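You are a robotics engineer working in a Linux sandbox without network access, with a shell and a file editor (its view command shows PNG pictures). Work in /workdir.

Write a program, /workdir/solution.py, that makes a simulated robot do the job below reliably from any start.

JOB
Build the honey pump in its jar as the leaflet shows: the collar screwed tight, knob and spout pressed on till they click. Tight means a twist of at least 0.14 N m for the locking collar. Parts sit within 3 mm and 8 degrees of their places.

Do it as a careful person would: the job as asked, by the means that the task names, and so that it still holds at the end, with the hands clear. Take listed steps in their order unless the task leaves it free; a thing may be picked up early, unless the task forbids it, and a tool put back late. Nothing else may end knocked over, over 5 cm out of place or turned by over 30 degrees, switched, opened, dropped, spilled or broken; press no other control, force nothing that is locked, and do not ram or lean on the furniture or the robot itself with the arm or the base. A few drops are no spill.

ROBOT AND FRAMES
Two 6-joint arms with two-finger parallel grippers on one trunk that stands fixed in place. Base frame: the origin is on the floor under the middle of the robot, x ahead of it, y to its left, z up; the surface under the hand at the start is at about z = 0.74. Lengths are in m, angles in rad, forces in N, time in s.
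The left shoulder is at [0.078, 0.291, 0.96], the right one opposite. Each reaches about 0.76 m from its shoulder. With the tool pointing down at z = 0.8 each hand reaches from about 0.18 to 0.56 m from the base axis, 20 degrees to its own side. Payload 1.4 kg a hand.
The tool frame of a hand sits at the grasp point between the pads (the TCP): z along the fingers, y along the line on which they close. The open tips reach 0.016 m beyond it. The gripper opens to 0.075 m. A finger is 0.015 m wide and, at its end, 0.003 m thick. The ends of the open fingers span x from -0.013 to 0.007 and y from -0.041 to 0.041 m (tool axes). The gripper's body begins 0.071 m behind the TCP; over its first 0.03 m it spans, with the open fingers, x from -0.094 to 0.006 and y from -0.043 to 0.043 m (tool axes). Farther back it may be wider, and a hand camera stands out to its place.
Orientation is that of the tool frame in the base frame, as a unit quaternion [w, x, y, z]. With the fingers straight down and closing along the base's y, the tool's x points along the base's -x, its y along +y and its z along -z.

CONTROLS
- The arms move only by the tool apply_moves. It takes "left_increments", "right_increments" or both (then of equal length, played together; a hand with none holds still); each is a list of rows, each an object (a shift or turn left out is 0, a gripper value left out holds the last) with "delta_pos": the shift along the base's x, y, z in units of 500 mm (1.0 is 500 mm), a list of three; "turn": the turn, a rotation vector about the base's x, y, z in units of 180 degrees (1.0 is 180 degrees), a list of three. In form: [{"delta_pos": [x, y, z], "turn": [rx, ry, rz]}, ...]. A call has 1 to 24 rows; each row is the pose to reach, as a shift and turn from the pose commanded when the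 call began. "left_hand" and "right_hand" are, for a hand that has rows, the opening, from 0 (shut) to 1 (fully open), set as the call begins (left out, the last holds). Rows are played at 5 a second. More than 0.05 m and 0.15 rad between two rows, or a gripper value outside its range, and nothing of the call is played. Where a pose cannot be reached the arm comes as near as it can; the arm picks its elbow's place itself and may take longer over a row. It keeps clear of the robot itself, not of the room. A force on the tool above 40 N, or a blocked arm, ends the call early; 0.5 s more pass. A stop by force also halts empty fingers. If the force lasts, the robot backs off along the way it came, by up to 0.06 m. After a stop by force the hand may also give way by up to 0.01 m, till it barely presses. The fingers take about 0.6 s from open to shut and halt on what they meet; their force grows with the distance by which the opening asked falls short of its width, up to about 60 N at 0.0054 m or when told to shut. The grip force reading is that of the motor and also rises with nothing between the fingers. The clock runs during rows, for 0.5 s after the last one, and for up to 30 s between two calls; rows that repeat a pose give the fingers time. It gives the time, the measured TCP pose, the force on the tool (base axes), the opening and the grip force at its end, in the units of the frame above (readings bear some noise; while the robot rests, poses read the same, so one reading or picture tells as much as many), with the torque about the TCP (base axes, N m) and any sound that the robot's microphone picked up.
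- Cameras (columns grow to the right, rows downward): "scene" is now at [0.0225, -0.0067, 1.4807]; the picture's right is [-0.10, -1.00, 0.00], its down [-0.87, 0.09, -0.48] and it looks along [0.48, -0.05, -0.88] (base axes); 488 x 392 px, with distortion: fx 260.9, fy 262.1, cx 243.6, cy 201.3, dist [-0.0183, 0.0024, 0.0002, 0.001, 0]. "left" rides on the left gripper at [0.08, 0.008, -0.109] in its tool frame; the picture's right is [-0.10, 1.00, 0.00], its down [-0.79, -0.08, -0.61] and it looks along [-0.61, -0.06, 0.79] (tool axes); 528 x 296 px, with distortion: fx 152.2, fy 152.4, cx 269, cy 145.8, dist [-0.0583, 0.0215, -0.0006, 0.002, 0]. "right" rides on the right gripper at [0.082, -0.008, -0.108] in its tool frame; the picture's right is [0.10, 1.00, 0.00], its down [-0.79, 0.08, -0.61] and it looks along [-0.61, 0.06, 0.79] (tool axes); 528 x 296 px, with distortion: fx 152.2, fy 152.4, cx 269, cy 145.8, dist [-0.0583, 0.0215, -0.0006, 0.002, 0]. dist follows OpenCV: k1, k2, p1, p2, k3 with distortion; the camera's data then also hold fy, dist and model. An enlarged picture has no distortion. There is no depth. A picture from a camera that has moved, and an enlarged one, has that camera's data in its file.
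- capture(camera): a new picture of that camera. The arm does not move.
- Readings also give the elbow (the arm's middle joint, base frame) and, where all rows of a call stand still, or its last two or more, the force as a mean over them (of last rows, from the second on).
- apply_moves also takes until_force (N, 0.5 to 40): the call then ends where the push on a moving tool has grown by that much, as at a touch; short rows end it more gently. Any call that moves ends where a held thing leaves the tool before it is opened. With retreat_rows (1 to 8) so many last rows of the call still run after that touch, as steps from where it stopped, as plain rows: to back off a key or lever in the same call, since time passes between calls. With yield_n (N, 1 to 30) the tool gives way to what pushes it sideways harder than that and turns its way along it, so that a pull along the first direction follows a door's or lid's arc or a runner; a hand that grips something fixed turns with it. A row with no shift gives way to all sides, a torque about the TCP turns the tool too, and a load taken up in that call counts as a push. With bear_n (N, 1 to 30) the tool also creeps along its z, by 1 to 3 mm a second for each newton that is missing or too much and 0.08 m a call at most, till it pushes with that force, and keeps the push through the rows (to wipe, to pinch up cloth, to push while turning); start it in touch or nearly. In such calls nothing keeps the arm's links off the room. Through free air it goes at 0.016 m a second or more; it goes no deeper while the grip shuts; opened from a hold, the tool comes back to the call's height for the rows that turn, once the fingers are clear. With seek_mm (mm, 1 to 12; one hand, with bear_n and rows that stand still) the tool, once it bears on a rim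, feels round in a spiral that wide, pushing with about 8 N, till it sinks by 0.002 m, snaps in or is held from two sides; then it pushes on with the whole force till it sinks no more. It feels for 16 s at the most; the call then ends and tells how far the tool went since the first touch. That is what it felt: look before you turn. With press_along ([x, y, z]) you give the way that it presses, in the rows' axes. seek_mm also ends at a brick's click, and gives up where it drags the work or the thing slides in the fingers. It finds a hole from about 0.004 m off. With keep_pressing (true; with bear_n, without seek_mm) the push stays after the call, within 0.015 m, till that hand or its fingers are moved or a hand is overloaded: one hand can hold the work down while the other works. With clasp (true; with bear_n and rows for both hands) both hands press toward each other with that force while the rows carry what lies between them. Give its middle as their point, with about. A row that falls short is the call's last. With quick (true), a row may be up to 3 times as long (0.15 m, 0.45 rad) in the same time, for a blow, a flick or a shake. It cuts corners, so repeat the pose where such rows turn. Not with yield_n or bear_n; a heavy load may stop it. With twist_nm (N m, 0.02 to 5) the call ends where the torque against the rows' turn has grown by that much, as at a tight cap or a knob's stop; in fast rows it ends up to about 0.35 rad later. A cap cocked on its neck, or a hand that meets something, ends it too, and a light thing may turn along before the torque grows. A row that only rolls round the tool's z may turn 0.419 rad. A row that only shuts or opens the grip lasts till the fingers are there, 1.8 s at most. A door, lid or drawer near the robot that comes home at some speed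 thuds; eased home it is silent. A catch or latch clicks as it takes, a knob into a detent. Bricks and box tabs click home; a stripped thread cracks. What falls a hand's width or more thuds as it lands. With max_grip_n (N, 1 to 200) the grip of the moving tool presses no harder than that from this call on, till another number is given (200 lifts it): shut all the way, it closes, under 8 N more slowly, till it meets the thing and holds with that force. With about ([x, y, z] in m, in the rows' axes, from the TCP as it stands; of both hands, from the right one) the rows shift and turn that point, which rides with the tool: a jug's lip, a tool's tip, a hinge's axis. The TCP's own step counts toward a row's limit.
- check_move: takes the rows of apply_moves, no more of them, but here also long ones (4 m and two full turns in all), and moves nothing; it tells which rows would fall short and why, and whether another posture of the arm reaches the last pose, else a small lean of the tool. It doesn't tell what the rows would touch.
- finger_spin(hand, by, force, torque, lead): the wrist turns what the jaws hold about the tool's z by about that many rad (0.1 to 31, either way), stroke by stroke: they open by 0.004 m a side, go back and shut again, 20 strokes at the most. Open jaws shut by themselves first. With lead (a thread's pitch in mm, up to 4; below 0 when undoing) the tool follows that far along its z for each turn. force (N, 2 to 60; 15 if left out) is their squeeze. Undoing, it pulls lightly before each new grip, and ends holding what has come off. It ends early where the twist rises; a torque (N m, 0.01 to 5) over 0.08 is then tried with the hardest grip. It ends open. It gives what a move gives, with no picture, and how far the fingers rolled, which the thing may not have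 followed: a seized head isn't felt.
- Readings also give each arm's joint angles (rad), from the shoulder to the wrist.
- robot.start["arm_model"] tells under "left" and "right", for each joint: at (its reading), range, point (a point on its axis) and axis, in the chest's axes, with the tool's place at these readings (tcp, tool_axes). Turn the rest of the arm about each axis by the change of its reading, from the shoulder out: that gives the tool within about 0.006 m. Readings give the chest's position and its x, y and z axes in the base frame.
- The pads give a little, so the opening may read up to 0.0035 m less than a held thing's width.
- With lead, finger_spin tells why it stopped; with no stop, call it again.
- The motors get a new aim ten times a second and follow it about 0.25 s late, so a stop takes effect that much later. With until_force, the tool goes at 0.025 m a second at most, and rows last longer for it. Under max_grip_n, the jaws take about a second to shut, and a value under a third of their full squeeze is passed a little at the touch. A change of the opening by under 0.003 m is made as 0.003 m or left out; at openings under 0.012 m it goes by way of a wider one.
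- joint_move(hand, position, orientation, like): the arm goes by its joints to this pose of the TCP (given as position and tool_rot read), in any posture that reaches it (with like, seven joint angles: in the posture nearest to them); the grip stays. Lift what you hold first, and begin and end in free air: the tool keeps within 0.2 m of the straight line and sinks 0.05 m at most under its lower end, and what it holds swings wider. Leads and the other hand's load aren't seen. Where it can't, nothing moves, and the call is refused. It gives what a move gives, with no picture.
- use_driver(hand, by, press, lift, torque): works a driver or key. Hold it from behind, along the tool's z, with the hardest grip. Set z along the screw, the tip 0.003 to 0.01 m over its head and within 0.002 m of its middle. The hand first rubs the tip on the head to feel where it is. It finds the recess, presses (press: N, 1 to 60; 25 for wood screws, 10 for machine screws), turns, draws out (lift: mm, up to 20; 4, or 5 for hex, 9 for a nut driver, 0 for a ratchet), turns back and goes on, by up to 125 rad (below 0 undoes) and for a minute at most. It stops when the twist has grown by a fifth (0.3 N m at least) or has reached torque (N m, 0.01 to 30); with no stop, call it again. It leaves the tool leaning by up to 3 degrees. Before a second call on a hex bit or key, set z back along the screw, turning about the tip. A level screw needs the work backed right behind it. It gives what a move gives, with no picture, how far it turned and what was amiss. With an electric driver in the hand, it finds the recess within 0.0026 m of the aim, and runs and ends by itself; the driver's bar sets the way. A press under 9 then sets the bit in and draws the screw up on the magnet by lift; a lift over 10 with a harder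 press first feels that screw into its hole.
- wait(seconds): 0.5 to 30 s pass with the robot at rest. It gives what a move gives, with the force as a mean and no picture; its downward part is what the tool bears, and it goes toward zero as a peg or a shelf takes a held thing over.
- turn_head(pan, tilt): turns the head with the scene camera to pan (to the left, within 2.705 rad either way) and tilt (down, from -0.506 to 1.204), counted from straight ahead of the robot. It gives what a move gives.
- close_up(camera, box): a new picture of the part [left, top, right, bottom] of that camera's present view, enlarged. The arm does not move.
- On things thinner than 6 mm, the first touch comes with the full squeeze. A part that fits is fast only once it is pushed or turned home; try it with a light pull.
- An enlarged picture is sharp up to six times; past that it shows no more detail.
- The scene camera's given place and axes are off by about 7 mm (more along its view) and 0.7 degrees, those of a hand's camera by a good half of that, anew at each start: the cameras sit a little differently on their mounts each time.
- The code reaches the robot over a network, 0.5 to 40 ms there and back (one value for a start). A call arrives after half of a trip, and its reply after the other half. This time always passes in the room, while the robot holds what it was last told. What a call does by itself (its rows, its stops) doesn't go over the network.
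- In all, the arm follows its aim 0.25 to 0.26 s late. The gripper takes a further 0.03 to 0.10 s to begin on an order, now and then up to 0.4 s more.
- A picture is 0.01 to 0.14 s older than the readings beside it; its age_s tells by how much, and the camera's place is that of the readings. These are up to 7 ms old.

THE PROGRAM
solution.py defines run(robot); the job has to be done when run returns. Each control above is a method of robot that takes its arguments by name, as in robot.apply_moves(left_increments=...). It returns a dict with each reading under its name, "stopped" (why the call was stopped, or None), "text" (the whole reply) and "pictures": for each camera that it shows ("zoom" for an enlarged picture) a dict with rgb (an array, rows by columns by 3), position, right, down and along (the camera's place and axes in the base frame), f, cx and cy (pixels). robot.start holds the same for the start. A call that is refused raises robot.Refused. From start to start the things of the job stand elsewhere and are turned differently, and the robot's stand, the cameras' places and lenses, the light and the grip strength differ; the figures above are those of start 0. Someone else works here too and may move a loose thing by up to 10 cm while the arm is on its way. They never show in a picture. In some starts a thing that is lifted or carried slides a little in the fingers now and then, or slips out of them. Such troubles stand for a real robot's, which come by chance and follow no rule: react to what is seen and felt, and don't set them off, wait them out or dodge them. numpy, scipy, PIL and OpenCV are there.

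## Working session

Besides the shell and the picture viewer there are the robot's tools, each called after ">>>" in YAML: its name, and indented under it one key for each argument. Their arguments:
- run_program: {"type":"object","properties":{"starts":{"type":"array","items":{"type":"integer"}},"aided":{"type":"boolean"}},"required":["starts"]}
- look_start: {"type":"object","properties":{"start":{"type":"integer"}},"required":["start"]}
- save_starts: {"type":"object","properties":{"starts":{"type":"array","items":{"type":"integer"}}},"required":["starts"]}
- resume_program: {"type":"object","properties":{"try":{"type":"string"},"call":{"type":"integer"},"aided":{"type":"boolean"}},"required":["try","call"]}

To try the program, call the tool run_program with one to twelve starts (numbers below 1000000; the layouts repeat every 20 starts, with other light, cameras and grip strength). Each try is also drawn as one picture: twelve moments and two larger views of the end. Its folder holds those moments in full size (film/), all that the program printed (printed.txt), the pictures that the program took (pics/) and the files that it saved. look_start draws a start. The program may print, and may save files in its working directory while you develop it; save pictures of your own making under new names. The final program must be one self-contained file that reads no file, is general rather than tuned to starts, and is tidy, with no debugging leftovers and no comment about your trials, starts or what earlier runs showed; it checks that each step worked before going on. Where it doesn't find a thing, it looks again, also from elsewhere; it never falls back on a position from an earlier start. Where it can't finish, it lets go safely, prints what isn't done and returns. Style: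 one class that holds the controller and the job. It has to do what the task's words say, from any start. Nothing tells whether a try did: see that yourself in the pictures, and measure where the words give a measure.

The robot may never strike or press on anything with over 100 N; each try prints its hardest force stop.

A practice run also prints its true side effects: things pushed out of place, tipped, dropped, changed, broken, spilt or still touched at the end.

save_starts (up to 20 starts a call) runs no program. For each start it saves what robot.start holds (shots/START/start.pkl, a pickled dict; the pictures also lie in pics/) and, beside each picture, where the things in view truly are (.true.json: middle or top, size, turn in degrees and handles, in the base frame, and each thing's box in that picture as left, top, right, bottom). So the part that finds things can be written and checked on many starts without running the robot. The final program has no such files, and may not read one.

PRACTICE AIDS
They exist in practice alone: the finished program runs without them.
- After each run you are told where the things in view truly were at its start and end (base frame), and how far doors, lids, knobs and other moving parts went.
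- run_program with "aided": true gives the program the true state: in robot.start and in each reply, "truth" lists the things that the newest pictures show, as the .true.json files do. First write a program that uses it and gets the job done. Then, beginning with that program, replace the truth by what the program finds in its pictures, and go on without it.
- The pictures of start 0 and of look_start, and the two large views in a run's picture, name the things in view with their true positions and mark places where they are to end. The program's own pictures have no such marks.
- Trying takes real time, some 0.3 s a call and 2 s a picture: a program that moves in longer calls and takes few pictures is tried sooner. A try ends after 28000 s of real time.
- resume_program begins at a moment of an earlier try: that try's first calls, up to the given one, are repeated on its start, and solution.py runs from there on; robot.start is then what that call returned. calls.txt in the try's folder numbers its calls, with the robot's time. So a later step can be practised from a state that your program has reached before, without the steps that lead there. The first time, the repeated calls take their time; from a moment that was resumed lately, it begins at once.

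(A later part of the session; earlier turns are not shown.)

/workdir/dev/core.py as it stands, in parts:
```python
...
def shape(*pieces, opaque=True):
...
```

```bash
cd /workdir && cat lg && cat dev/job.py && ls runs | tail -12
```

```text
#!/bin/bash
# lg RUN from to : log lines between two calls
awk -v a=$2 -v b=$3 '/^\[[0-9]+\]/{n=substr($1,2,length($1)-2)+0} n>=a&&n<=b' runs/$1/log.txt | grep -v "stops so far: [0-9]*'\] $\|== state\|^  \|^$" | sed 's/  */ /g; s/\[ /[/g; s/ \]/]/g' | cut -c1-${4:-190}
"""dev harness: logs the methods, saves overlays and states"""
import sys; sys.path.insert(0,'/workdir/dev')
from kit import *
import kit
SHOTS=[]; LOG=[None]
def truth_err(J,part):
    T=truth_of(J.layout); n=part.name.split()[-1]
    if n not in T or n=='ball' or 'jar' not in T or not part.chain: return ''
    o=np.array(T['jar']['centre'])*(1,1,0)+(0,0,.754); F=placed(part.chain)
    tilt=angle_between(F[:3,2],Z)/DEG; tt=T[n].get('tilt',0)
    if n in('ring','spring'): tilt=min(tilt,180-tilt); tt=min(tt,180-tt)
    return '%.1f/%.0f'%(length(carry(F,part.shape.middle)+o-T[n]['centre'])/MM,tilt-tt)
def layout_of(): return int(os.getcwd().split('start')[-1].split('_')[0])%20
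class Slim(pickle.Pickler):
    def persistent_id(s,o): return 'T' if isinstance(o,np.ndarray) and o.dtype==np.float32 and o.ndim==3 and o.shape[2]==3 and o.shape[0]>200 else None
class Fat(pickle.Unpickler):
    def persistent_load(s,pid): return None
def load(path):
    J,n=Fat(open('/workdir/runs/'+path+'.pkl','rb')).load(); T={}
    for p in J.parts:
        for v in p.views:
            if v.tensor is None:
                if id(v.rgb) not in T: T[id(v.rgb)]=make_view(dict(rgb=v.rgb,f=1,cx=0,cy=0,position=Z,right=X,down=Y,along=Z)).tensor
                v.tensor=T[id(v.rgb)]
    return J,n
def save_state(J,name):
    r,t=J.robot,J.troubles; J.robot=J.troubles=None
    with open(name+'.pkl','wb') as f: Slim(f).dump((J,r.n))
    J.robot,J.troubles=r,t; P(f'== state {name} at call {r.n}')
def desc(t): return 'tilt %.0f head %.0f'%(angle_between(t[:3,2],-Z)/DEG,np.arctan2(t[1,2],t[0,2])/DEG)
def P(*a): print(*a,flush=True,file=LOG[0] or sys.stdout)
def where(part):
    if not part.chain: return 'nowhere'
    F=placed(part.chain); return f"{(F[:3,3]/MM).round(1)} {(rotvec(F[:3,:3])/DEG).round(1) if not part.round else (F[:3,2]).round(2)}"
LAST={}
def recorded(name):
    f=getattr(core,name)
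    def g(*a,**k):
        r=f(*a,**k); LAST[name]=a,r
        if name=='best_fit': a[0].score=r[0]
        if name=='colours': LAST['cols']=LAST.get('cols',[])[-1:]+[(a,r)]
        if name=='lock_on': LAST['locked']=r
        return r
    setattr(core,name,g)
for n in 'agreement best_fit colours fit lock_on'.split(): recorded(n)
class Job(HoneyPump):
    verbose=1
    def tag(s): return f'[{s.robot.n}]'
    def shot(s,views,text,names=None):
        for k,v in enumerate(views):
            im=draw(v,1,rad=.55,text=f'{s.robot.n} {text}' if not k else '',names=names)
            views[k]=v; SHOTS.append(cv2.resize(im,(round(im.shape[1]*296/im.shape[0]),296)))
        os.makedirs('s',exist_ok=True); cv2.imwrite(f's/{s.robot.n:04d}.jpg',np.hstack(SHOTS),[1,90]); SHOTS.clear()
    def take(s,reply):
        super().take(reply)
        extra=[l[:170] for l in reply['text'].split('\n') if not l.startswith(('time_s','left_','right_','chest','head pan','left joints','right joints','stops so far'))]
        if extra: P(s.tag(),'!!',extra,[a.angles.round(2) for a in s.arms] if 'reach' in reply['text'] else '')
    def persist(s,step,*a):
        name=step.__name__+('_'+a[0].name.replace(' ','_') if a else ''); s.finished=getattr(s,'finished',[])
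        if name in s.finished: return True
        def logged(*a):
            try: step(*a)
            except Exception as e:
                tb=traceback.extract_tb(e.__traceback__)
                P(s.tag(),'TROUBLE',name,repr(e)[:200],' < '.join(f.name for f in tb[::-1] if f.filename.endswith('core.py')))
                if not isinstance(e,RuntimeError): P(traceback.format_exc())
                s.trouble_count=getattr(s,'trouble_count',0)+1
                if s.trouble_count>s.most_troubles: raise KeyError('too many troubles')
                raise
        ok=super().persist(logged,*a)
        P(s.tag(),'DONE' if ok else 'FAILED',name,'t=%.0f'%s.reply['time_s'])
        if ok:
            s.finished.append(name)
            if name!='find_kit': save_state(s,name.replace('install_',''))
        return ok
    def survey(s,views):
        V=super().survey(views)
        P(s.tag(),'survey',len(V),' | '.join(f'{p.name[:4]} {p.score:.2f} {truth_err(s,p) or bool(p.chain)}' for p in s.parts if not p.done and len(p.chain)<2))
        mont([draw(v,1,rad=.6) for v in V[-8:]],f'survey{s.robot.n}.png',4,1); return V
    def confirm(s,arm,part,afresh=False):
        was=placed(part.chain); r=super().confirm(arm,part,afresh)
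        if on_pump(was): return r
        (V,_),(ag,_)=LAST['agreement']; sc=support(part,placed(V[0].things[-1].chain),clues(showing(V,part)[0]))
        P(s.tag(),'confirm',part.name,arm.name,'%.2f'%sc,'agree %.2f'%ag,truth_err(s,part),mm(twist(was,placed(part.chain))) if r else 'GONE')
        s.shot(V,f'{part.name} {sc:.2f}'); return r
    def plan_pick(s,part):
        t=time.process_time(); r=super().plan_pick(part); P(s.tag(),'plan',part.name,r.arm.name,np.round([r.cost,r.risk],2),'w %.1f'%(r.width/MM),desc(placed(part.chain)@r.grip@r.skew),'SKEW%.0f'%(length(rotvec(r.skew[:3,:3]))/DEG)*bool(not r.along),'at',where(part),'%.0fs'%(time.process_time()-t)); return r
    def plan_drag(s,part,limit):
        t=time.process_time(); r=super().plan_drag(part,limit); P(s.tag(),'plan_drag',r and (r[0].name,desc(r[1]),(r[2]/MM).round()),'%.0fs'%(time.process_time()-t)); return r
    def set_down(s,arm,*a):
        part=arm.part; r=super().set_down(arm,*a); P(s.tag(),'set_down',r,where(part),a[2:]); return r
    def put(s,arm,turn,depth):
        P(s.tag(),'put',arm.part.name,arm.name,desc(s.tool_over(arm,arm.part.seat.gates[0],turn,0)),depth/MM,'cost %.1f'%s.seat_costs(arm,arm.part,s.holding(arm)).min())
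        h=super().put(arm,turn,depth); P(s.tag(),'  in, offset',(s.offset(arm,arm.part.seat.gates[-1],turn)/MM).round(1),'helpers',len(h)); return h
    def line_up(s,arm,tool,direction,within,point=(0,0,0)):
        e=lambda: ((carry(arm.tool.pose,point)-carry(tool,point))/MM).round(1)
        n=s.robot.n; m0=e()
        try: super().line_up(arm,tool,direction,within,point)
        finally:
            if s.verbose and s.robot.n>n: P(s.tag(),'  line_up',s.robot.n-n,m0,'->',e())
    def watch(s,part,frame,hands):
        r=super().watch(part,frame,hands); (V,_),(ag,_)=LAST['agreement']
        P(s.tag(),'watch',part.name,'%.2f'%ag,where(part),np.round([agreement([v],part.name)[0] for v in V],2)); s.shot(V,'watch '+part.name); return r
    def peer(s,part):
        LAST['cols']=[]; r=super().peer(part)
        if len(LAST['cols'])==2:
            ((v,a),A),(_,B)=LAST['cols']
            P(s.tag(),'peer',part.name,r,'n',len(a),'spot %.0f rim %.0f ratio %.2f'%(A.mean(),B.mean(),A.mean()/B.mean()))
            s.shot([v],'peer '+part.name,names=['x'])
        else: P(s.tag(),'peer',part.name,'NO POSTURE')
        return r
    def look(s,arm,around,radius):
        LAST['locked']=None; was=arm.tool.pose; sd=np.sqrt(np.diag(np.linalg.inv(arm.tool.weight))); V=super().look(arm,around,radius)
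        d=twist(was,arm.tool.pose); a=[kit_agreement([v]) for v in V]; n=sum(agreement(V[:1],k)[1] for k in LANDMARKS)
        if s.verbose>1 or a[0]<.45 or length(d[:3])>5*MM or LAST['locked']: P(s.tag(),'  look',arm.name,'LOCK %.2f'%LAST['locked'] if LAST['locked'] is not None else '',desc(was),'moved',mm(d),'sd %.1f %.2f'%(length(sd[:3])/MM,length(sd[3:])/DEG),'kit %.2f %.2f n %d'%(*a,n),arm.angles.round(2))
        return V
    def follow_kit(s):
        was=s.scene.chain[0]; super().follow_kit()
        if s.scene.chain[0] is not was: P(s.tag(),'KIT MOVED',mm(twist(np.eye(4),s.scene.chain[0].prior@inverse(was.prior))))
    def find_route(s,arm,goal,strays,margin):
        t=time.process_time(); r=super().find_route(arm,goal,strays,margin); t=time.process_time()-t
        if strays: P(s.tag(),'   route',arm.name,margin,r is not None,'%.1fs'%t,arm.angles.round(2),goal.round(2),(s.gaps(arm,np.array([arm.angles,goal]),s.standing())/MM).round())
        return r
    def turn_collar(s,arm,stroke,*a):
        v,s.verbose=s.verbose,0
        try: r=super().turn_collar(arm,stroke,*a)
        finally: s.verbose=v
        P(s.tag(),'  stroke',arm.name,len(stroke),r); return r
    def glide(s,arm,tool,*a,**k):
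        r=super().glide(arm,tool,*a,**k)
        if s.verbose>1 or not r or arm.push: P(s.tag(),'  glide',arm.push,((arm.tool.pose-tool)[:3,3]/MM).round(1),'F',s.reply[arm.name+'_wrist_force'],s.reply[arm.name+'_ft_torque'])
        return r
    def grasp(s,arm,width,force):
        s.widths=[]
        try: super().grasp(arm,width,force)
        finally:
            if s.verbose: P(s.tag(),'  grasp %.1f ->'%(width/MM),np.round(s.widths,1),'%.0fN'%s.reply[arm.name+'_grasp_force'])
    def set_fingers(s,arm,*a):
        super().set_fingers(arm,*a); s.widths=getattr(s,'widths',[])[-4:]+[arm.width/MM]
    def measure(s,arm,around,radius,helpers=(),hosts=()):
        held=arm.part.chain[1]; was=held.pose; F0=s.held_pose(arm); H=[placed(h.chain) for h in hosts]; super().measure(arm,around,radius,helpers,hosts); V=LAST['fit'][0][0]; V=V[1::2]+V[-1:]
        d=held.pose@inverse(was); F=s.held_pose(arm)
        P(s.tag(),'measure',arm.part.name,'slip',mm(twist(np.eye(4),d)),'at',(F[:3,3]/MM).round(1),(F[:2,2]/DEG).round(1),'agree',np.round([agreement([v],arm.part.name)[0] for v in V],2),*[f'host {where(h)}' for h in hosts if h.chain])
        s.shot(V,'measure '+arm.part.name)
def resume(robot,path):
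    spy=Spy(robot); J,spy.n=load(path); J.robot=spy; J.troubles=RuntimeError,ValueError,robot.Refused
    refresh(J); J.reply=robot.start; return spy,J
def refresh(J):
    for p,q in zip(J.parts,kit_parts()):
        for k,v in vars(q).items():
            if k not in('chain','views','done','guesses','over_pump','tried') or not hasattr(p,k): setattr(p,k,v)
    J.set_seats(); J.trouble_count=0; J.swaying=False
def offline(path):
    J,n=load(path); J.robot=Record(n=n); refresh(J); return J
def near(J,arm,q,w=None,within=.06):
    f=true_links(arm,q); w=arm.width if w is None else w
    for it in J.standing():
        it=Record(**{**vars(it),'margin':0})
        r=[min(clearance(f[6]@pose(s*w/2*Y),FINGER_BEADS[s],[it],.1) for s in(-1,1)),clearance(f[6],PALM_BEADS,[it],.1)]+[clearance(f[k],b,[it],.1) for k,b in LIMB_BEADS.items()]
        if min(r)<within: print('   ',it.name,(np.array(r)/MM).round())
def play(robot,state=None,references=False,most=6,verbose=1,last=1e9,cls=None):
    t0=time.time(); LOG[0]=open('log.txt','w')
    if state: spy,J=resume(robot,state)
    else: spy=Spy(robot); J=(cls or Job)(spy); J.layout=layout_of()
    spy.last=last
    if not isinstance(robot,Replay): spy.record()
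    J.references,J.most_troubles,J.verbose=references,most,verbose
    try: J.build()
    except Exception as e: P(traceback.format_exc()); print('CRASH',repr(e))
    import resource; print('real %.0f cpu %.0f mem %.0f'%(time.time()-t0,time.process_time(),resource.getrusage(0).ru_maxrss/1e3))
class Only(Job):
    """builds only the named parts, fakes the others, and fetches the last one"""
    names=('body','lid','collar')
    def build(s):
        s.persist(s.find_kit); s.persist(s.find_parts)
        for p in s.parts:
            if p.name==s.names[-1]: s.persist(s.bring,p); P('FETCHED',bool(s.holder(p))); return
            if p.name in s.names:
                if not s.persist(s.install,p): return
            elif not p.done:
                if p.chain: s.fixtures.append(thing('left over',p.shape,*p.chain))
                p.chain=() if p.seat.shades else (node(s.rest_pose(p)),); p.done=True
054_start77
055_start65
056_start65
057_start65
058_start22
058_start26
058_start37
058_start42
058_start46
058_start57
058_start86
058_start97
```

```bash
cd /workdir && for s in 57 97 86 37; do echo "== $s"; grep -n -i -E "drag|Trouble|plan|GONE|survey" runs/058_start$s/log.txt | cut -c1-230 | tail -24; done
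```

```text
== 57
4:[37] survey 8 body 0.53 0.6/0 | firs 0.43 True | seco 0.40 True | spri 0.53 0.8/0 | plun 0.59 1.2/0 | lid 0.73 0.7/0 | coll 0.51 1.0/0 | ring 1.86 1.1/0 | knob 1.92 0.8/0 | spou 0.42 2.5/-3
8:[45] plan body left [2.23 0.85] w 31.6 tilt 60 head 26  at [ 20.3 219.5   0. ] [ 0.  -0.  71.3] 0s
23:[110] plan lid right [30.55  0.97] w 9.5 tilt 45 head -43  at [  65.8 -205.6    0. ] [   0.    -0.  -132.7] 1s
24:[110] plan_drag None 0s
32:[138] plan lid right [25.65  0.77] w 48.8 tilt 46 head 39  at [  15.5 -192.7    0. ] [  -0.    -0.  -140.6] 1s
39:[163] plan lid right [13.43  1.31] w 9.5 tilt 37 head 50  at [  42.8 -235.6    0. ] [  0.   -0.  140.1] 1s
47:[192] plan lid right [5.15 1.08] w 48.8 tilt 53 head 60  at [   9.8 -176.8    0. ] [ 0.  -0.  59.6] 0s
67:[283] plan collar left [inf inf] w 42.3 tilt 180 head 51  at [101.4 -58.5   0. ] [ 0. -0.  1.] 9s
68:[283] plan_drag ('right', 'tilt 53 head 37', array([ -60., -104.,    0.])) 2s
72:[327] survey 8 coll 0.63 51.1/0 | ring 1.62 1.5/0 | knob 1.91 0.6/0 | spou 0.55 2.9/-3
74:[331] plan collar right [6.93 3.86] w 42.3 tilt 52 head 53  at [  75.5 -102.9    0. ] [-0.  0.  1.] 1s
== 97
4:[37] survey 8 body 0.49 0.7/0 | firs 0.45 True | seco 0.37 True | spri 0.53 0.7/0 | plun 0.56 1.1/0 | lid 0.85 1.1/0 | coll 0.36 0.8/0 | ring 1.76 0.9/0 | knob 1.97 0.8/0 | spou 0.52 2.8/-3
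8:[45] plan body left [2.21 0.85] w 31.6 tilt 60 head 26  at [ 20.1 219.5   0. ] [ 0.  -0.  71.2] 0s
13:[58] TROUBLE install_body RuntimeError('the body slipped out of the fingers') send < drive < glide < lift < bring < install
14:[87] survey 8 body 0.66 11.8/0 | firs 0.47 True | seco 0.40 True | spri 0.58 0.7/0 | plun 0.52 1.1/0 | lid 0.74 1.0/0 | coll 0.29 0.9/0 | ring 1.76 1.0/0 | knob 1.84 0.6/0 | spou 0.53 2.9/-3
16:[91] plan body right [2.46 1.  ] w 31.6 tilt 68 head 57  at [  8.2 220.4   0. ] [ 0.  -0.  71.6] 0s
18:[98] confirm body right 0.04 agree 0.18  GONE
19:[98] TROUBLE install_body RuntimeError('the body was not where it had been') pick < bring < install
20:[128] survey 9 body 0.75 11.7/0 | firs 0.44 True | seco 0.38 True | spri 0.48 0.9/0 | plun 0.55 1.1/0 | lid 0.79 1.0/0 | coll 0.39 0.9/0 | ring 1.74 1.0/0 | knob 1.92 0.6/0 | spou 0.53 2.8/-3
22:[132] plan body left [4.95 1.16] w 31.6 tilt 82 head -18  at [  8.3 220.3   0. ] [ 0.  -0.  71.6] 0s
41:[193] plan lid right [45.42  0.97] w 9.5 tilt 45 head -43  at [  65.5 -205.9    0. ] [  -0.    -0.  -132.7] 1s
42:[193] plan_drag None 0s
51:[220] plan lid right [22.02  0.79] w 48.8 tilt 46 head 40  at [  22.2 -201.3    0. ] [  -0.    -0.  -140.3] 1s
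58:[245] plan lid right [24.94  0.87] w 9.5 tilt 45 head 51  at [  -3.8 -240.     0. ] [  0.  -0. 141.] 1s
65:[270] plan lid right [5.21 1.14] w 48.8 tilt 53 head 60  at [  12.8 -178.8    0. ] [ 0. -0. 60.] 0s
82:[341] plan collar left [inf inf] w 42.3 tilt 180 head -99  at [100.8 -58.6   0. ] [-0.  0.  1.] 8s
83:[341] plan_drag ('right', 'tilt 53 head 38', array([ -60., -104.,    0.])) 2s
88:[379] survey 8 coll 0.90 111.2/0 | ring 1.72 0.7/0 | knob 1.91 0.6/0 | spou 0.58 2.6/-3
90:[383] plan collar right [2.18 0.87] w 42.3 tilt 45 head -3  at [  42.7 -153.1    0. ] [0. 0. 1.] 0s
== 86
4:[37] survey 8 body 0.36 0.7/0 | firs 0.43 True | seco 0.20 True | spri 0.38 0.7/0 | plun 0.66 1.0/0 | lid 0.70 0.9/0 | coll -1.00 False | ring 1.66 1.1/0 | knob 2.00 0.7/0 | spou 0.51 2.5/-3
5:[63] survey 16 body 0.90 0.7/0 | firs 0.56 True | seco 0.22 True | spri 0.36 0.7/0 | plun 0.81 0.9/0 | lid 1.21 0.6/0 | coll 1.33 True | ring 2.75 0.9/0 | knob 2.00 0.7/0 | spou 0.54 2.6/-3
9:[71] plan body left [2.57 0.95] w 31.6 tilt 60 head 26  at [ 98.4 185.8   0. ] [  0.   -0.  116.2] 0s
24:[128] plan lid right [10.09  0.77] w 9.5 tilt 15 head 49  at [  47.2 -225.7    0. ] [  0.   -0.  138.7] 1s
30:[152] plan lid right [3.92 0.63] w 48.8 tilt 45 head 40  at [  14.7 -183.4    0. ] [ 0.   0.  40.2] 0s
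49:[221] plan collar right [24.87  9.21] w 42.3 tilt 25 head 54 SKEW25 at [ 86.4 -56.1   0. ] [-0.  0.  1.] 11s
50:[221] plan_drag ('right', 'tilt 31 head 59', array([ -31., -116.,    0.])) 3s
53:[260] survey 8 coll 0.48 True | ring 1.58 1.2/0 | knob 2.00 0.7/0 | spou 0.50 2.2/-3
55:[264] plan collar right [2.85 1.51] w 42.3 tilt 45 head 82  at [ 75.4 -96.6   0. ] [-0.  0.  1.] 0s
== 37
47:[179] plan lid right [5.16 1.11] w 48.8 tilt 53 head 60  at [  14.  -174.8    0. ] [ 0.  -0.  59.7] 0s
58:[221] TROUBLE install_lid RuntimeError('the right hand has met something') line_up < align < put < install
61:[239] plan lid right [6.42 0.86] w 48.8 tilt 53 head 41  at [  19.8 -196.9    0. ] [ 0.  -0.  40.8] 1s
79:[317] plan collar left [inf inf] w 42.3 tilt 180 head -175  at [100.6 -58.4   0. ] [-0.  0.  1.] 7s
80:[317] plan_drag ('right', 'tilt 53 head 38', array([ -60., -104.,    0.])) 2s
84:[356] survey 8 coll 0.24 1.3/0 | ring 1.72 1.0/0 | knob 1.91 0.6/0 | spou 0.40 2.7/-3
86:[360] plan collar left [inf inf] w 42.3 tilt 180 head -101  at [ 99.3 -59.1   0. ] [-0.  0.  1.] 9s
87:[360] plan_drag ('right', 'tilt 53 head 38', array([ -60., -104.,    0.])) 2s
91:[400] survey 8 coll 0.20 31.8/90 | ring 1.60 1.1/0 | knob 1.89 0.6/0 | spou 0.53 2.7/-3
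93:[404] plan collar left [inf inf] w 42.3 tilt 90 head -145  at [ 91.4 -74.4  21.1] [-0.82 -0.58  0.  ] 9s
94:[404] plan_drag None 0s
95:[404] TROUBLE bring_collar RuntimeError('no hand can get at the collar') pick < bring
97:[413] plan collar left [inf inf] w 42.3 tilt 90 head -145  at [ 91.5 -74.1  21.1] [-0.82 -0.58  0.  ] 9s
98:[413] plan_drag None 0s
99:[413] TROUBLE bring_collar RuntimeError('no hand can get at the collar') pick < bring
101:[422] plan collar left [inf inf] w 42.3 tilt 90 head -144  at [ 91.6 -73.8  21.1] [-0.81 -0.58  0.  ] 8s
102:[422] plan_drag None 0s
103:[422] TROUBLE bring_collar RuntimeError('no hand can get at the collar') pick < bring
105:[431] plan collar left [inf inf] w 42.3 tilt 90 head -144  at [ 91.5 -73.6  21.1] [-0.81 -0.58  0.  ] 8s
106:[431] plan_drag None 0s
107:[431] TROUBLE bring_collar RuntimeError('no hand can get at the collar') pick < bring
113:    self.lift(self.pick(part, plan))
134:    if s.trouble_count>s.most_troubles: raise KeyError('too many troubles')
136:KeyError: 'too many troubles'
```

```bash
cd /workdir && cat src/d_vision.py | sed -n 1,311p
```

```text
# ---------------------------------------------------------------- seeing
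# A node is a pose that a fit may change; a thing is a shape at the end of a chain of nodes.

def node(frame, shift=None, turn=None):
    """A pose, with its uncertainty along and about its own axes (none: it is held fixed)."""
    made = Record(pose=frame.copy(), prior=frame.copy(), weight=None)
    if shift is not None:
        made.weight = np.diag(1 / np.r_[np.ones(3) * shift, np.ones(3) * turn] ** 2)
    return made


def placed(chain):
    frame = np.eye(4)
    for link in chain:
        frame = frame @ link.pose
    return frame


def thing(name, form, *chain, margin=0.0):
    return Record(name=name, shape=form, chain=chain, margin=margin)


def told_camera(picture):
    axes = np.c_[picture["right"], picture["down"], picture["along"]]
    return pose(picture["position"], Rotation.from_matrix(axes).as_matrix())


def zoom_box(lens, point, radius):
    """The box of a camera's picture that holds a ball, which is given in the camera's frame."""
    size = np.array(lens["rgb"].shape[1::-1])
    depth = max(point[2], 0.05)
    slope = np.clip(point[:2] / depth, -1.8, 1.8)
    bulge = np.polyval([lens["dist"][1], lens["dist"][0], 1], slope @ slope) if "dist" in lens else 1
    half = size * np.clip(lens["f"] * radius * length(point) / depth ** 2 / size[1], 1 / 12, 1 / 2)
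    middle = np.clip(lens["f"] * bulge * slope + (lens["cx"], lens["cy"]), half, size - half)
    return np.r_[middle - half, middle + half].round().astype(int).tolist()


def make_view(picture):
    rgb = np.ascontiguousarray(picture["rgb"])
    focal = np.array([picture["f"], picture.get("fy", picture["f"])])
    centre = np.array([picture["cx"], picture["cy"]]) - 0.5
    if picture.get("dist") is not None:
        lens = np.array([[focal[0], 0, centre[0]], [0, focal[1], centre[1]], [0, 0, 1]])
        maps = cv2.initUndistortRectifyMap(lens, np.array(picture["dist"], float), None, lens,
                                           rgb.shape[1::-1], cv2.CV_32FC1)
        rgb = cv2.remap(rgb, *maps, cv2.INTER_CUBIC, borderMode=cv2.BORDER_REPLICATE)
    smooth = cv2.GaussianBlur(rgb.astype(np.float32), (0, 0), 0.6)
    across, down = (cv2.Scharr(smooth, -1, *way, scale=1 / 32) for way in ((1, 0), (0, 1)))
    tensor = np.dstack([(across * across).mean(2), (across * down).mean(2), (down * down).mean(2)])
    tensor /= (cv2.GaussianBlur(smooth.mean(2), (0, 0), 1.5)[..., None] + 25) / 150
    grain = np.sqrt(np.percentile(tensor[..., 0] + tensor[..., 2], 30))
    told = told_camera(picture)
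    return Record(rgb=rgb, focal=focal, centre=centre, size=np.array(rgb.shape[1::-1]), tensor=tensor,
                  faint=max(1.5, 2.5 * grain), told=told, chain=(node(told),), things=[])


def project(view, points):
    """Pixels of points that are given in the camera's own frame."""
    return points[..., :2] / np.maximum(points[..., 2:], 1e-4) * view.focal + view.centre


def span(planes, eye, rays, margin):
    """Where rays from the eye enter and leave a convex solid, in parts of their length."""
    rate = rays @ planes[:, :3].T
    cut = -(planes[:, :3] @ eye + planes[:, 3] + margin) / np.where(np.abs(rate) < 1e-12, 1e-12, rate)
    return np.where(rate < -1e-12, cut, -np.inf).max(1), np.where(rate < -1e-12, np.inf, cut).min(1)


def hidden(eye, points, things, margin=0.3 * MM, start=0.0):
    """Which points the things hide from the eye; the first stretch of each ray may be left out."""
    blocked = np.zeros(len(points), bool)
    for other in (other for other in things if other.shape.opaque):
        back = inverse(placed(other.chain))
        origin = carry(back, eye)
        rays = carry(back, points) - origin
        lengths = (rays * rays).sum(1)
        for piece in other.shape.solids:
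            way = piece.middle - origin
            near = np.flatnonzero(~blocked & (way @ way - (rays @ way) ** 2 / lengths < piece.reach ** 2))
            if len(near):
                enter, leave = span(piece.planes, origin, rays[near], margin)
                enter, leave = np.maximum(enter, start / np.sqrt(lengths[near])), np.minimum(leave, 1)
                hit = enter < leave
                for hole in piece.holes:
                    first, last = span(hole, origin, rays[near], -margin)
                    hit &= (first > enter) | (last < leave)
                blocked[near[hit]] = True
    return blocked


def contour(form, eye):
    """The points and tangents of a shape's outline, seen from a point in its own frame."""
    points, tangents, radii = form.edges[:, :3], form.edges[:, 3:6], form.edges[:, 6:]
    toward = eye - points
    toward -= tangents * (toward * tangents).sum(1, keepdims=True)
    lean = np.minimum(radii / length(toward)[:, None], 1)
    toward = unit(toward)
    middle = points + radii * lean * toward
    aside = radii * np.sqrt(1 - lean ** 2) * np.cross(tangents, toward)
    round_ones = radii[:, 0] > 0
    return np.vstack([middle + aside, (middle - aside)[round_ones]]), np.vstack([tangents, tangents[round_ones]])


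def outline(view, item, others):
    """The visible outline of a thing: points in the world, their pixels and normals."""
    camera, frame = placed(view.chain), placed(item.chain)
    points, tangents = contour(item.shape, carry(inverse(frame), camera[:3, 3]))
    points, tangents = carry(frame, points), tangents @ frame[:3, :3].T @ camera[:3, :3]
    local = carry(inverse(camera), points)
    pixels = project(view, local)
    along = tangents[:, :2] - local[:, :2] * tangents[:, 2:] / np.maximum(local[:, 2:], 1e-4)
    keep = np.flatnonzero((local[:, 2] > 0.02) & (pixels > 3).all(1) & (pixels < view.size - 4).all(1)
                          & (length(along) > 0.25))
    keep = keep[~hidden(camera[:3, 3], points[keep], others, start=50 * MM)]
    return points[keep], pixels[keep], unit(along[keep, ::-1] * (1, -1))


def edge_marks(view, pixels, normals, reach):
    """Along each normal: the places (pixels) and worths (0 to 1) of the picture's edges."""
    steps = np.arange(-reach - 1, reach + 2, dtype=np.float32)
    grid = (pixels[:, None] + steps[:, None] * normals[:, None]).astype(np.float32)
    side = (normals[:, None, ::-1] * (1.3, -1.3)).astype(np.float32)
    tensor = sum(cv2.remap(view.tensor, grid + k * side, None, cv2.INTER_LINEAR) for k in (-1, 0, 1)) / 3
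    nx, ny = normals[:, :1], normals[:, 1:]
    power = np.maximum(tensor[..., 0] * nx * nx + 2 * tensor[..., 1] * nx * ny + tensor[..., 2] * ny * ny, 0)
    aligned = power / (tensor[..., 0] + tensor[..., 2] + 1e-6)
    level = np.sqrt(power)
    before, here, after = level[:, :-2], level[:, 1:-1], level[:, 2:]
    worth = np.clip(1 - view.faint / (here + 1e-6), 0, 1) * np.clip(4 * aligned[:, 1:-1] - 2.6, 0, 1)
    worth *= (here >= before) & (here > after)
    places = steps[1:-1] + np.clip((before - after) / (2 * (before - 2 * here + after) - 1e-6), -0.5, 0.5)
    best = np.argsort(-worth / (1 + np.abs(places) / reach), axis=1)[:, :6]
    return np.take_along_axis(places, best, 1), np.take_along_axis(worth, best, 1)


def gather(views, free, slack, names):
    """For every outline point: how the free nodes move it, and the edges that lie near it."""
    rows = []
    for view in views:
        camera = placed(view.chain)
        for item in view.things:
            moved = [(link, chain[:k + 1], sign) for chain, sign in ((item.chain, 1), (view.chain, -1))
                     for k, link in enumerate(chain) if id(link) in free
                     and not any(link is other for other in (view.chain if sign > 0 else item.chain))]
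            if not moved or not len(item.shape.edges) or (names and item.name not in names):
                continue
            points, pixels, normals = outline(view, item, view.things)
            if len(points) < 4:
                continue
            local = carry(inverse(camera), points)
            scaled = normals * view.focal / local[:, 2:]
            pull = np.c_[scaled, -(scaled * local[:, :2]).sum(1) / local[:, 2]] @ camera[:3, :3].T
            slopes = np.zeros((len(points), 6 * len(free)))
            for link, chain, sign in moved:
                frame = placed(chain)
                way = sign * pull @ frame[:3, :3]
                column = 6 * free[id(link)]
                slopes[:, column:column + 6] = np.c_[way, np.cross(carry(inverse(frame), points), way)]
            spread = np.clip(slack * view.focal[0] / local[:, 2], 0.8, 14)
            places, worths = edge_marks(view, pixels, normals, int(2 * spread.max()) + 3)
            rows.append((slopes, places, worths, spread, np.full(len(points), min(1, 60 / len(points)) ** 0.5)))
    return [np.concatenate(column) for column in zip(*rows)]


def fit(views, nodes, slacks=(2 * MM, 0.7 * MM, 0), names=None, hold=None):
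    """Moves the nodes till the outlines lie on the pictures' edges; gives the information matrix."""
    free = {id(link): k for k, link in enumerate(nodes)}
    prior = np.zeros((6 * len(nodes),) * 2)
    for k, link in enumerate(nodes):
        prior[6 * k:6 * k + 6, 6 * k:6 * k + 6] = link.weight
    information = prior
    for slack in slacks:
        found = gather(views, free, slack, names)
        if not found:
            break
        slopes, places, worths, spread, share = found
        home = np.concatenate([twist(link.pose, link.prior) for link in nodes])
        step = np.zeros(len(home))
        for narrowing in (1, 1, 0.8, 0.8, 0.6, 0.6, 0.5, 0.5):
            width = np.maximum(spread * narrowing, 0.8)
            belief = worths * np.exp(-0.5 * ((places - (slopes @ step)[:, None]) / width[:, None]) ** 2)
            total = belief.sum(1)
            weights = share * total / (total + 0.15) / (1.5 * width) ** 2
            information = prior + (slopes.T * weights) @ slopes
            aim = (belief * places).sum(1) / (total + 1e-9)
            step = np.linalg.solve(information, prior @ home + slopes.T @ (weights * aim))
        for k, link in enumerate(nodes):
            link.pose = twisted(link.pose, step[6 * k:6 * k + 6])
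        if hold:
            hold()
    return information - prior


def agreement(views, name, tolerance=1.2):
    """The part of a thing's visible outline that lies on edges, and the number of its points."""
    hits = []
    for view in views:
        for item in view.things:
            if item.name == name:
                _, pixels, normals = outline(view, item, view.things)
                if len(pixels):
                    places, worths = edge_marks(view, pixels, normals, 3)
                    hits.append((np.minimum(2 * worths, 1) * np.exp(-0.5 * (places / tolerance) ** 2)).max(1))
    hits = np.concatenate(hits + [[]])
    return (hits.mean() if len(hits) else 0.0), len(hits)


def edge_distances(view, ignored=False):
    """For each of eight directions, every pixel's distance to the nearest edge that faces it."""
    xx, xy, yy = np.moveaxis(view.tensor, 2, 0)
    level, facing = np.sqrt(xx + yy), 0.5 * np.arctan2(2 * xy, xx - yy)
    columns, rows = np.meshgrid(*[np.arange(n, dtype=np.float32) for n in view.size])
    ridge = (level > 1.8 * view.faint) > ignored
    for sign in (-1, 1):
        ridge &= level >= cv2.remap(level, columns + sign * np.cos(facing), rows + sign * np.sin(facing),
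                                    cv2.INTER_LINEAR)
    return np.array([cv2.distanceTransform((~ridge | (np.cos(2 * facing - k * np.pi / 4) < 0.77)).astype(np.uint8),
                                           cv2.DIST_L2, 3) for k in range(8)])


def look_up(maps, pixels, normals):
    """The values of eight maps, one for each direction, at outline pixels (0 outside of the picture)."""
    bins = np.round(np.arctan2(normals[..., 1], normals[..., 0]) * (8 / np.pi)).astype(int) % 8
    size = maps.shape[:0:-1]
    spots = np.clip(pixels + 0.5, -1, size).astype(int)
    inside = (spots.min(-1) > 0) & (spots[..., 0] < size[0]) & (spots[..., 1] < size[1])
    return inside * maps[bins, inside * spots[..., 1], inside * spots[..., 0]]


def try_motions(view, motions, tolerance, names=None, most=120):
    """Scores motions of the named things, given in the world, by how their outlines meet edges."""
    found = [outline(view, item, view.things) for item in view.things
             if len(item.shape.edges) and (not names or item.name in names)]
    found = [[column[thinned(len(column), most)] for column in columns] for columns in found]
    points, _, normals = map(np.concatenate, zip(*found))
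    motions = inverse(placed(view.chain)) @ motions
    local = points @ motions[:, :3, :3].transpose(0, 2, 1) + motions[:, None, :3, 3]
    closeness = 1 / (1 + (edge_distances(view) / tolerance) ** 2)
    return look_up(closeness, project(view, local), normals).sum(1) / (len(points) + 1)


def clearance(frames, balls, things, enough=30 * MM):
    """For each frame: the least gap between the beads that it carries and the things, or some gap well below zero."""
    stack, middle = frames.reshape(-1, 4, 4), (balls[:, :3].min(0) + balls[:, :3].max(0)) / 2
    middles, reach = carry(stack, middle), (length(balls[:, :3] - middle) + balls[:, 3]).max()
    gaps = np.full(len(stack), enough)
    for item in things:
        back, radii = inverse(placed(item.chain)), balls[:, 3] + item.margin
        beyond = box_distance(item.shape, carry(back, middles)) - reach - item.margin
        near = np.flatnonzero((beyond < gaps) & (gaps > -10 * MM))
        points = carry(back @ stack[near], balls[:, :3])
        rows, columns = np.nonzero(box_distance(item.shape, points) - radii < gaps[near, None])
        points, rows, radii = points[rows, columns], near[rows], radii[columns]
        for piece in item.shape.solids if len(rows) else ():
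            outside = box_distance(piece, points)
            close = outside - radii < gaps[rows]
            spots = np.c_[points[close], np.ones(close.sum())]
            gap = np.maximum((piece.planes @ spots.T).max(0), outside[close])
            for hole in piece.holes:
                gap = np.maximum(gap, -(hole @ spots.T).max(0))
            np.minimum.at(gaps, rows[close], gap - radii[close])
    return gaps.reshape(frames.shape[:-2])


def box_distance(form, points):
    """How far points are outside of the box that holds a shape or a solid."""
    x, y, z = (np.abs(points[..., k] - form.middle[k]) - form.half[k] for k in range(3))
    return np.maximum(np.maximum(x, y), z)


def colours(view, points):
    """The picture's colours at points in the world (black outside of it)."""
    pixels = project(view, carry(inverse(placed(view.chain)), points.reshape(-1, 3))).astype(np.float32)
    return cv2.remap(view.rgb, pixels.reshape(len(points), -1, 2), None, cv2.INTER_LINEAR).reshape(points.shape)


def board_guesses(view):
    """Poses of the kit, in the frame of the view, at which the board covers the most blue."""
    cell, height = 5 * MM, TABLE_HEIGHT + BOARD_THICK * MM
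    xs, ys = steps(-0.1, 1.1, cell), steps(-0.8, 0.8, cell)
    red, green, blue = colours(view, grid(xs, ys, [height]).reshape(len(xs), len(ys), 3)).astype(np.float32).T
    bluish = (((blue - red) > 0.12 * (red + green + blue + 30)) & (blue > green)).T.astype(np.float32) - 0.25
    offsets = grid(steps(-0.34, 0.34, cell), steps(-0.34, 0.34, cell), [0])
    found = []
    for yaw in steps(-45, 45, 3) * DEG:
        x, y, _ = (offsets @ rot(yaw * Z)).T / MM
        inside = (x > BOARD_X[0]) & (x < BOARD_X[1]) & (y > BOARD_Y[0]) & (y < BOARD_Y[1])
        cover = cv2.filter2D(bluish, -1, inside.reshape(137, 137).astype(np.float32) / inside.sum())
        row, column = np.unravel_index(cover.argmax(), cover.shape)
        found.append((cover.max(), pose((xs[row], ys[column], height), rot(yaw * Z))))
    return [frame for cover, frame in sorted(found, key=lambda item: -item[0])[:3] if cover > 0.1]


def lock_on(views, link, motions, slack):
    """Places a camera's node from afar: tries its motions, and refines the best few by the kit's edges."""
    start, best = link.pose, (-1.0, link.pose)
    scores = sum(try_motions(view, start @ inverse(start @ motions), 2.5, LANDMARKS) for view in views)
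    for k in np.argsort(-scores)[:4]:
        link.pose = start @ motions[k]
        fit(views, [link], slack * np.array([1, 0.6, 0.35, 0.2, 0]), LANDMARKS)
        best = max(best, (kit_agreement(views), link.pose), key=lambda item: item[0])
    link.pose = best[1]
    return best[0]


def kit_agreement(views):
    shares, counts = np.transpose([agreement(views, name) for name in LANDMARKS])
    return shares @ np.minimum(counts, 60) / max(np.minimum(counts, 60).sum(), 100)
```

```bash
cd /workdir && sed -n 1,216p src/d_wfind.py; cat sv.py; ./lg 058_start37 317 345; ls runs/058_start37/pics | sed -n 1,400p | tail -90 | head -30
```

```text
# ---------------------------------------------------------------- finding loose parts

SEARCH_AREA = grid(steps(-230, 230, 5), steps(-340, 330, 5), [0]) * MM
SEARCH_AREA = SEARCH_AREA[clearance(pose(SEARCH_AREA), beads([Z], 8), [thing("", KEEP_OUT), thing("", JAR)]) > 0]


def ground(points):
    """The height of the board or the table under points."""
    x, y = points[..., 0] / MM, points[..., 1] / MM
    return -BOARD_THICK * MM * ((np.abs(x - np.mean(BOARD_X)) > np.ptp(BOARD_X) / 2 - 2) | (np.abs(y) > BOARD_Y[1] - 2))


def on_pump(frame):
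    """Whether a part in this pose is in the jar or over it."""
    return (np.abs(frame[..., :2, 3]) < (44 * MM, 70 * MM)).all(-1)


def headroom(form, frames):
    """How far a shape in these poses is above the board, and how far above the table beside it."""
    points = np.vstack([form.edges[form.edges[:, 6] == 0, :3], form.corners])
    points = carry(frames.astype(np.float32), points[thinned(len(points), 173)]).astype(np.float32)
    floor = ground(points)
    return np.array([np.where(side, points[..., 2] - floor, 1).min(-1) for side in (floor == 0, floor < 0)])


def leveller(part, frames):
    """The turns that bring a part from these poses to the nearest way in which it lies on a flat top."""
    up = frames[..., 2, :3]
    if part.round:
        nearest = part.ups[np.abs(np.arccos(up[..., 2:].clip(-1, 1)) - np.arccos(part.ups[:, 2])).argmin(-1)]
        nearest = nearest * Z + unit(up * (1, 1, 0)) * nearest[..., :1]
    else:
        nearest = part.ups[(up @ part.ups.T).argmax(-1)]
    return pose(part.shape.middle, swing(up, nearest)) @ pose(-part.shape.middle)


def steadiness(part, frames):
    """1 for poses in which a part lies flat or leans across the board's edge, 0 for those in which it can't rest."""
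    room = np.abs(headroom(part.shape, frames))
    lean = length(rotvec(leveller(part, frames)[..., :3, :3]))
    return 1 / (1 + np.minimum(room.max(0) / (3 * MM), lean / (5 * DEG) + room.min(0) / (3 * MM)) ** 2)


def lay_flat(part, frames):
    frames = frames @ inverse(leveller(part, frames))
    frames[..., 2, 3] -= headroom(part.shape, frames).min(0)
    return frames


def sketches(form, count=40):
    """A shape's visible outline, thinned out, from each of many sides."""
    if not hasattr(form, "sides"):
        height, turn = np.linspace(-0.995, 0.995, 200), 2.39996 * np.arange(200)
        form.sides = np.c_[np.sqrt(1 - height ** 2)[:, None] * np.c_[np.cos(turn), np.sin(turn)], height]
        form.sketches = []
        for eye in form.middle + 0.45 * form.sides:
            points, tangents = contour(form, eye)
            seen = np.flatnonzero(~hidden(eye, points, [thing("", form)]))
            form.sketches.append(np.c_[points, tangents][seen[np.linspace(0, len(seen) - 1, count).astype(int)]])
        form.sketches = np.array(form.sketches, np.float32)
    return form.sides, form.sketches


def tints(view):
    """Where the picture is red, where yellow and where neither of these nor green."""
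    red, green, blue = np.moveaxis(cv2.GaussianBlur(view.rgb, (0, 0), 1).astype(np.float32) + 8, 2, 0)
    masks = {"red": (red > 1.9 * green) & (red > 1.9 * blue), "yellow": (green > 1.6 * blue) & (red > 0.9 * green)}
    masks["plain"] = ~(masks["red"] | masks["yellow"] | (green > 1.15 * np.maximum(red, blue)))
    masks["red"] |= (cv2.dilate(np.uint8(masks["red"]), np.ones((25, 25))) > 0) & (red + green + blue < 150)
    return masks


def clues(view):
    """What a view shows beyond the things that are known: its other edges, and which pixels those things cover."""
    back = inverse(placed(view.chain))
    covered, explained = np.zeros((2, *view.size[::-1]), np.uint8)
    scale = view.focal[0] * MM / length(back[:3, 3])
    for item in view.things:
        _, pixels, normals = outline(view, item, view.things)
        for pixel, along in zip(pixels, normals[:, ::-1] * (3.5, -3.5) * scale):
            cv2.line(explained, *np.int32([pixel - along, pixel + along]).tolist(), 1, 3)
        for piece in item.shape.solids if item.name not in ("board", "table", "room") else ():
            corners = carry(back @ placed(item.chain), piece.corners)
            hull = cv2.convexHull(np.int32(project(view, corners[corners[:, 2] > 0.03]).clip(-3000, 3000)))
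            if hull is not None and (piece.reach > 12 * MM or item.name != "stands"):
                for mask in [covered] if item.name == "jar" else [covered, explained]:
                    cv2.fillConvexPoly(mask, hull, 1)
    return Record(view=view, back=back, scale=scale, distances=edge_distances(view, explained > 0), tints=tints(view),
                  covered=cv2.erode(covered, np.ones((3, 3))) > 0)


def evidence(clue, tint, tolerance):
    """Eight maps of how much an outline pixel speaks for a part of this tint."""
    blur = max(tolerance * clue.scale, 1.0)
    close = 1 / (1 + (clue.distances / np.float32(blur)) ** 2)
    tinted = cv2.dilate(np.uint8(clue.tints[tint]), np.ones((2 * int(blur) + 3,) * 2)) > 0
    worth = np.where(tinted, close - 0.5 * close.mean(0) + (-0.2 if tint == "plain" else 0.1), -0.25)
    return worth * ~clue.covered


def weigh(form, frames, clue, maps):
    """How much a view speaks for each of these poses of a shape."""
    frames = (clue.back @ frames).astype(np.float32)
    middles = carry(frames, form.middle)
    off = np.abs(project(clue.view, middles) - clue.view.size / 2) - clue.view.size / 2
    seen = np.flatnonzero(off.max(1) < form.reach / MM * clue.scale / 2)
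    sides, library = sketches(form)
    sketch = library[(-(middles[seen, None] @ frames[seen, :3, :3])[:, 0] @ sides.T).argmax(1)]
    turned = frames[seen, :3, :3].swapaxes(1, 2)
    local, tangents = sketch[..., :3] @ turned + frames[seen, None, :3, 3], sketch[..., 3:] @ turned
    along = tangents[..., :2] - local[..., :2] * (tangents[..., 2:] / local[..., 2:])
    scores = np.zeros(len(frames))
    scores[seen] = look_up(maps, project(clue.view, local), along[..., ::-1] * np.float32((1, -1))).mean(1)
    return scores


def busy_places(found, tint, area):
    """The places on the board and around it at which nearly all views show something of this tint."""
    places = area + np.outer(ground(area) + 10 * MM, Z)
    votes = np.zeros((2, len(places)))
    for clue in found:
        size = 2 * int(12 * clue.scale) + 1
        marks = (clue.distances.min(0) < 1) & (cv2.dilate(np.uint8(clue.tints[tint]), np.ones((3, 3))) > 0)
        busy = cv2.blur(np.float32(marks), (size, size)) * size > 0.8
        states = np.broadcast_to(np.where(clue.covered, 0, 2 - busy), (8,) + busy.shape)
        state = look_up(states, project(clue.view, carry(clue.back, places)), places)
        votes += state == 1, state == 2
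    return places[votes[0] > 3 * votes[1]]


def likely_poses(part, found, chance, area=SEARCH_AREA):
    """A few poses of a part that the views speak for, bred from random ones on the ground."""
    places, form, count = busy_places(found, part.tint, area), part.shape, part.tries
    if not len(places):
        return []
    places = chance.choice(places, count) + chance.normal(0, 3 * MM, (count, 3))
    at_edge = np.ptp(ground(places[:, None] + hoop(form.reach, 0, count=8)), axis=1) > 0
    leans = chance.normal(0, 0.35, (count, 3)) * np.outer(chance.random(count) < 0.05 + 0.5 * at_edge, (1, 1, 0))
    frames = (pose(places, rot(leans)) @ spin(Z, chance.uniform(0, 2 * np.pi, count))
              @ pose(rotation=swing(chance.choice(part.ups, count), Z))
              @ chance.choice(part.symmetries, count) @ pose(-form.middle))
    frames[:, 2, 3] -= headroom(form, frames).min(0)
    for tolerance in 3 + form.reach / 0.025, 4, 3.2, 2.5, 2, 1.5, 1.2:
        scores = sum(weigh(form, frames, clue, evidence(clue, part.tint, tolerance)) for clue in found)
        order = np.argsort(-scores)[:2000]
        frames = frames[order]
        frames = frames[np.argsort(-scores[order] * (tolerance + steadiness(part, frames)))]
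        kinds = np.c_[carry(frames, form.middle)[:, :2] / 0.01, frames[:, :3, 2] / 0.4, frames[:, :3, 1] / 0.4]
        kinds = kinds[:, :5 if part.round else 8].round()
        best = frames[np.sort(np.unique(kinds, axis=0, return_index=True)[1])[:int(12 * tolerance ** 2)]]
        spread = 0.5 * tolerance * MM * np.array([1, 1, 1] + [2 / form.reach] * 2 + [(2 + 9 * part.round) / form.reach])
        changes = chance.normal(0, spread * chance.uniform(0.3, 1.5, (4000, 1)))
        frames = twisted(np.resize(best, (4000, 4, 4)) @ pose(form.middle), changes) @ pose(-form.middle)
        frames[:2000] = lay_flat(part, frames[:2000])
        frames[2000:3600, 2, 3] -= headroom(form, frames[2000:3600]).min(0)
        frames[-len(best):] = best
    return best[:4]


def fit_part(part, link, views, slacks=(1.5 * MM, 0.8 * MM, 0)):
    """Fits a loose part to the views; one that lies nearly flat is taken to lie flat."""
    def hold():
        if "ball" in part.name:
            link.pose = pose(link.pose[:3, 3])
        flat = lay_flat(part, link.pose)
        if length(twist(flat, link.pose) / np.repeat([4 * MM, 0.2 * MM / part.shape.reach + 6 * DEG], 3)) < 1:
            link.pose = flat
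    return fit(views, [link], slacks, [part.name], hold)


def showing(views, part, *chain):
    """The same views, with a part taken to be at the end of this chain, or with none, left out."""
    added = [thing(part.name, part.shape, *chain)] if chain else []
    return [Record(**{**vars(view), "things": [item for item in view.things if item.name != part.name] + added})
            for view in views]


def knob_likeness(view, frame):
    """How well red fills the knob's outline and ends there; seen from below, it has to show its dark hole."""
    camera, corners = placed(view.chain), carry(frame, SHAPES["knob"].corners)
    middle = carry(frame, SHAPES["knob"].middle)
    rim = corners[cv2.convexHull(np.float32(project(view, carry(inverse(camera), corners))), returnPoints=False)[:, 0]]
    rim = rim[~hidden(camera[:3, 3], rim, view.things, start=50 * MM)]
    if not len(rim):
        return 0.0
    red, green, _ = np.moveaxis(colours(view, middle + np.multiply.outer((0.88, 1.12), rim - middle)), 2, 0)
    inside, outside = red > 1.5 * green
    hole, face = colours(view, carry(frame, np.array([hoop(2.5, 0), hoop(12, 0)]) * MM))[..., 0].mean(1)
    holeless = unit(camera[:3, 3] - middle) @ frame[:3, 2] < -0.3 and hole > 0.75 * face
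    return (inside & ~outside).mean() * (0.2 if holeless else 1)


def support(part, frame, clue):
    """How much a view speaks for a pose of a part."""
    score = weigh(part.shape, frame[None], clue, evidence(clue, part.tint, 1.2))[0]
    return score * knob_likeness(clue.view, frame) ** 2 if part.name == "knob" and score > 0 else score


def best_fit(part, frames, found):
    """The best fitting node for a part from these poses on, and how much views from several places speak for it."""
    best = -1.0, None
    if part.name == "knob" and len(frames):
        frames = [*frames, lay_flat(part, pose(carry(frames[0], part.shape.middle)))]
    for frame in frames:
        link = node(frame, 3 * MM, 5 * DEG)
        fit_part(part, link, showing([clue.view for clue in found], part, link))
        places = {}
        for clue in found:
            places.setdefault(id(clue.view.chain[0]), []).append(support(part, link.pose, clue))
        scores = np.sort([max(each, key=abs) for each in places.values()])
        score = (scores.sum() - 0.5 * scores[-1]) * (0.6 + 0.4 * steadiness(part, link.pose))
        if not on_pump(pose(carry(link.pose, part.shape.corners))).any():
            best = max(best, (score, link), key=lambda item: item[0])
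    return best
import sys,cv2,numpy as np
run=sys.argv[1]; ims=[cv2.imread(f'runs/{run}/s/{int(n):04d}.jpg') if n.isdigit() else cv2.imread(f'runs/{run}/{n}') for n in sys.argv[2:]]
rows=[[]]
for im in ims:
    if sum(i.shape[1] for i in rows[-1])+im.shape[1]>1600 and rows[-1]: rows.append([])
    rows[-1].append(im)
H=lambda r:max(i.shape[0] for i in r)
rows=[np.hstack([np.pad(i,((0,H(r)-i.shape[0]),(0,0),(0,0))) for i in r]) for r in rows]
w=max(r.shape[1] for r in rows)
cv2.imwrite('/tmp/a.png',np.vstack([np.pad(r,((0,0),(0,w-r.shape[1]),(0,0))) for r in rows]))
[317] confirm collar right 0.35 agree 0.43 0.7/0 [0.2 0.1 0. 0. 0. 134.4]
[317] plan collar left [inf inf] w 42.3 tilt 180 head -175 at [100.6 -58.4 0.] [-0. 0. 1.] 7s
[317] plan_drag ('right', 'tilt 53 head 38', array([-60., -104., 0.])) 2s
[322] look right LOCK 0.09 tilt 53 head 38 moved [0. -0.2 0.1 0. 0. -0.] sd 1.5 0.26 kit 0.05 0.01 n 8 [0.04 1.38 0.64 0.36 0.49 1.39]
[325] line_up 3 [-0.1 -3.2 21.3] -> [0.8 -0.3 -2.2]
[330] glide 2.0 [-7.7 5.5 -21.3] F [3.0, 0.2, -0.7] [0.01, 0.01, -0.01]
373_zoom.json
373_zoom.png
374_zoom.json
374_zoom.png
375_zoom.json
375_zoom.png
379_left.json
379_left.png
380_zoom.json
380_zoom.png
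383_left.json
383_left.png
384_zoom.json
384_zoom.png
390_right.json
390_right.png
391_zoom.json
391_zoom.png
394_right.json
394_right.png
395_zoom.json
395_zoom.png
399_right.json
399_right.png
400_zoom.json
400_zoom.png
406_right.json
406_right.png
407_zoom.json
407_zoom.png
```

```bash
cd /workdir && ls runs/058_start37/pics | grep -E "^32[0-9]" ; python3 sv.py 058_start37 pics/321_right.png pics/322_zoom.png 98 2>/dev/null || python3 sv.py 058_start37 pics/321_right.png pics/322_zoom.png; python3 - <<'E'
import cv2,numpy as np
a=cv2.imread('/tmp/a.png'); b=cv2.imread('/workdir/runs/058_start97/s/0098.jpg'); c=cv2.imread('/workdir/runs/058_start26/s/0290.jpg')
r=np.hstack([b,c]); w=max(a.shape[1],r.shape[1])
cv2.imwrite('/tmp/a.png',np.vstack([np.pad(x,((0,0),(0,w-x.shape[1]),(0,0))) for x in (a,r)]))
E
./lg 058_start97 91 98
```

```text
320_left.json
320_left.png
321_zoom.json
321_zoom.png
322_zoom.json
322_zoom.png
[91] confirm body left 0.26 agree 0.68 11.9/0 [-0.1 0.1 0. -0. 0. 0.1]
[91] plan body right [2.46 1.] w 31.6 tilt 68 head 57 at [8.2 220.4 0.] [0. -0. 71.6] 0s
[98] look right LOCK 0.40 tilt 68 head 56 moved [-0.2 -2.3 1. 0.4 -0. -0.3] sd 3.3 0.51 kit 0.42 0.43 n 68 [0.57 1. 1.19 -0.16 0.38 -0.17]
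[98] confirm body right 0.04 agree 0.18 GONE
[98] TROUBLE install_body RuntimeError('the body was not where it had been') pick < bring < install[ WARN:0@0.007] global loadsave.cpp:275 findDecoder imread_('runs/058_start37/pics/321_right.png'): can't open/read file: check file path/integrity
Traceback (most recent call last):
  File "/workdir/sv.py", line 5, in <module>
    if sum(i.shape[1] for i in rows[-1])+im.shape[1]>1600 and rows[-1]: rows.append([])
                                         ^^^^^^^^
AttributeError: 'NoneType' object has no attribute 'shape'
```

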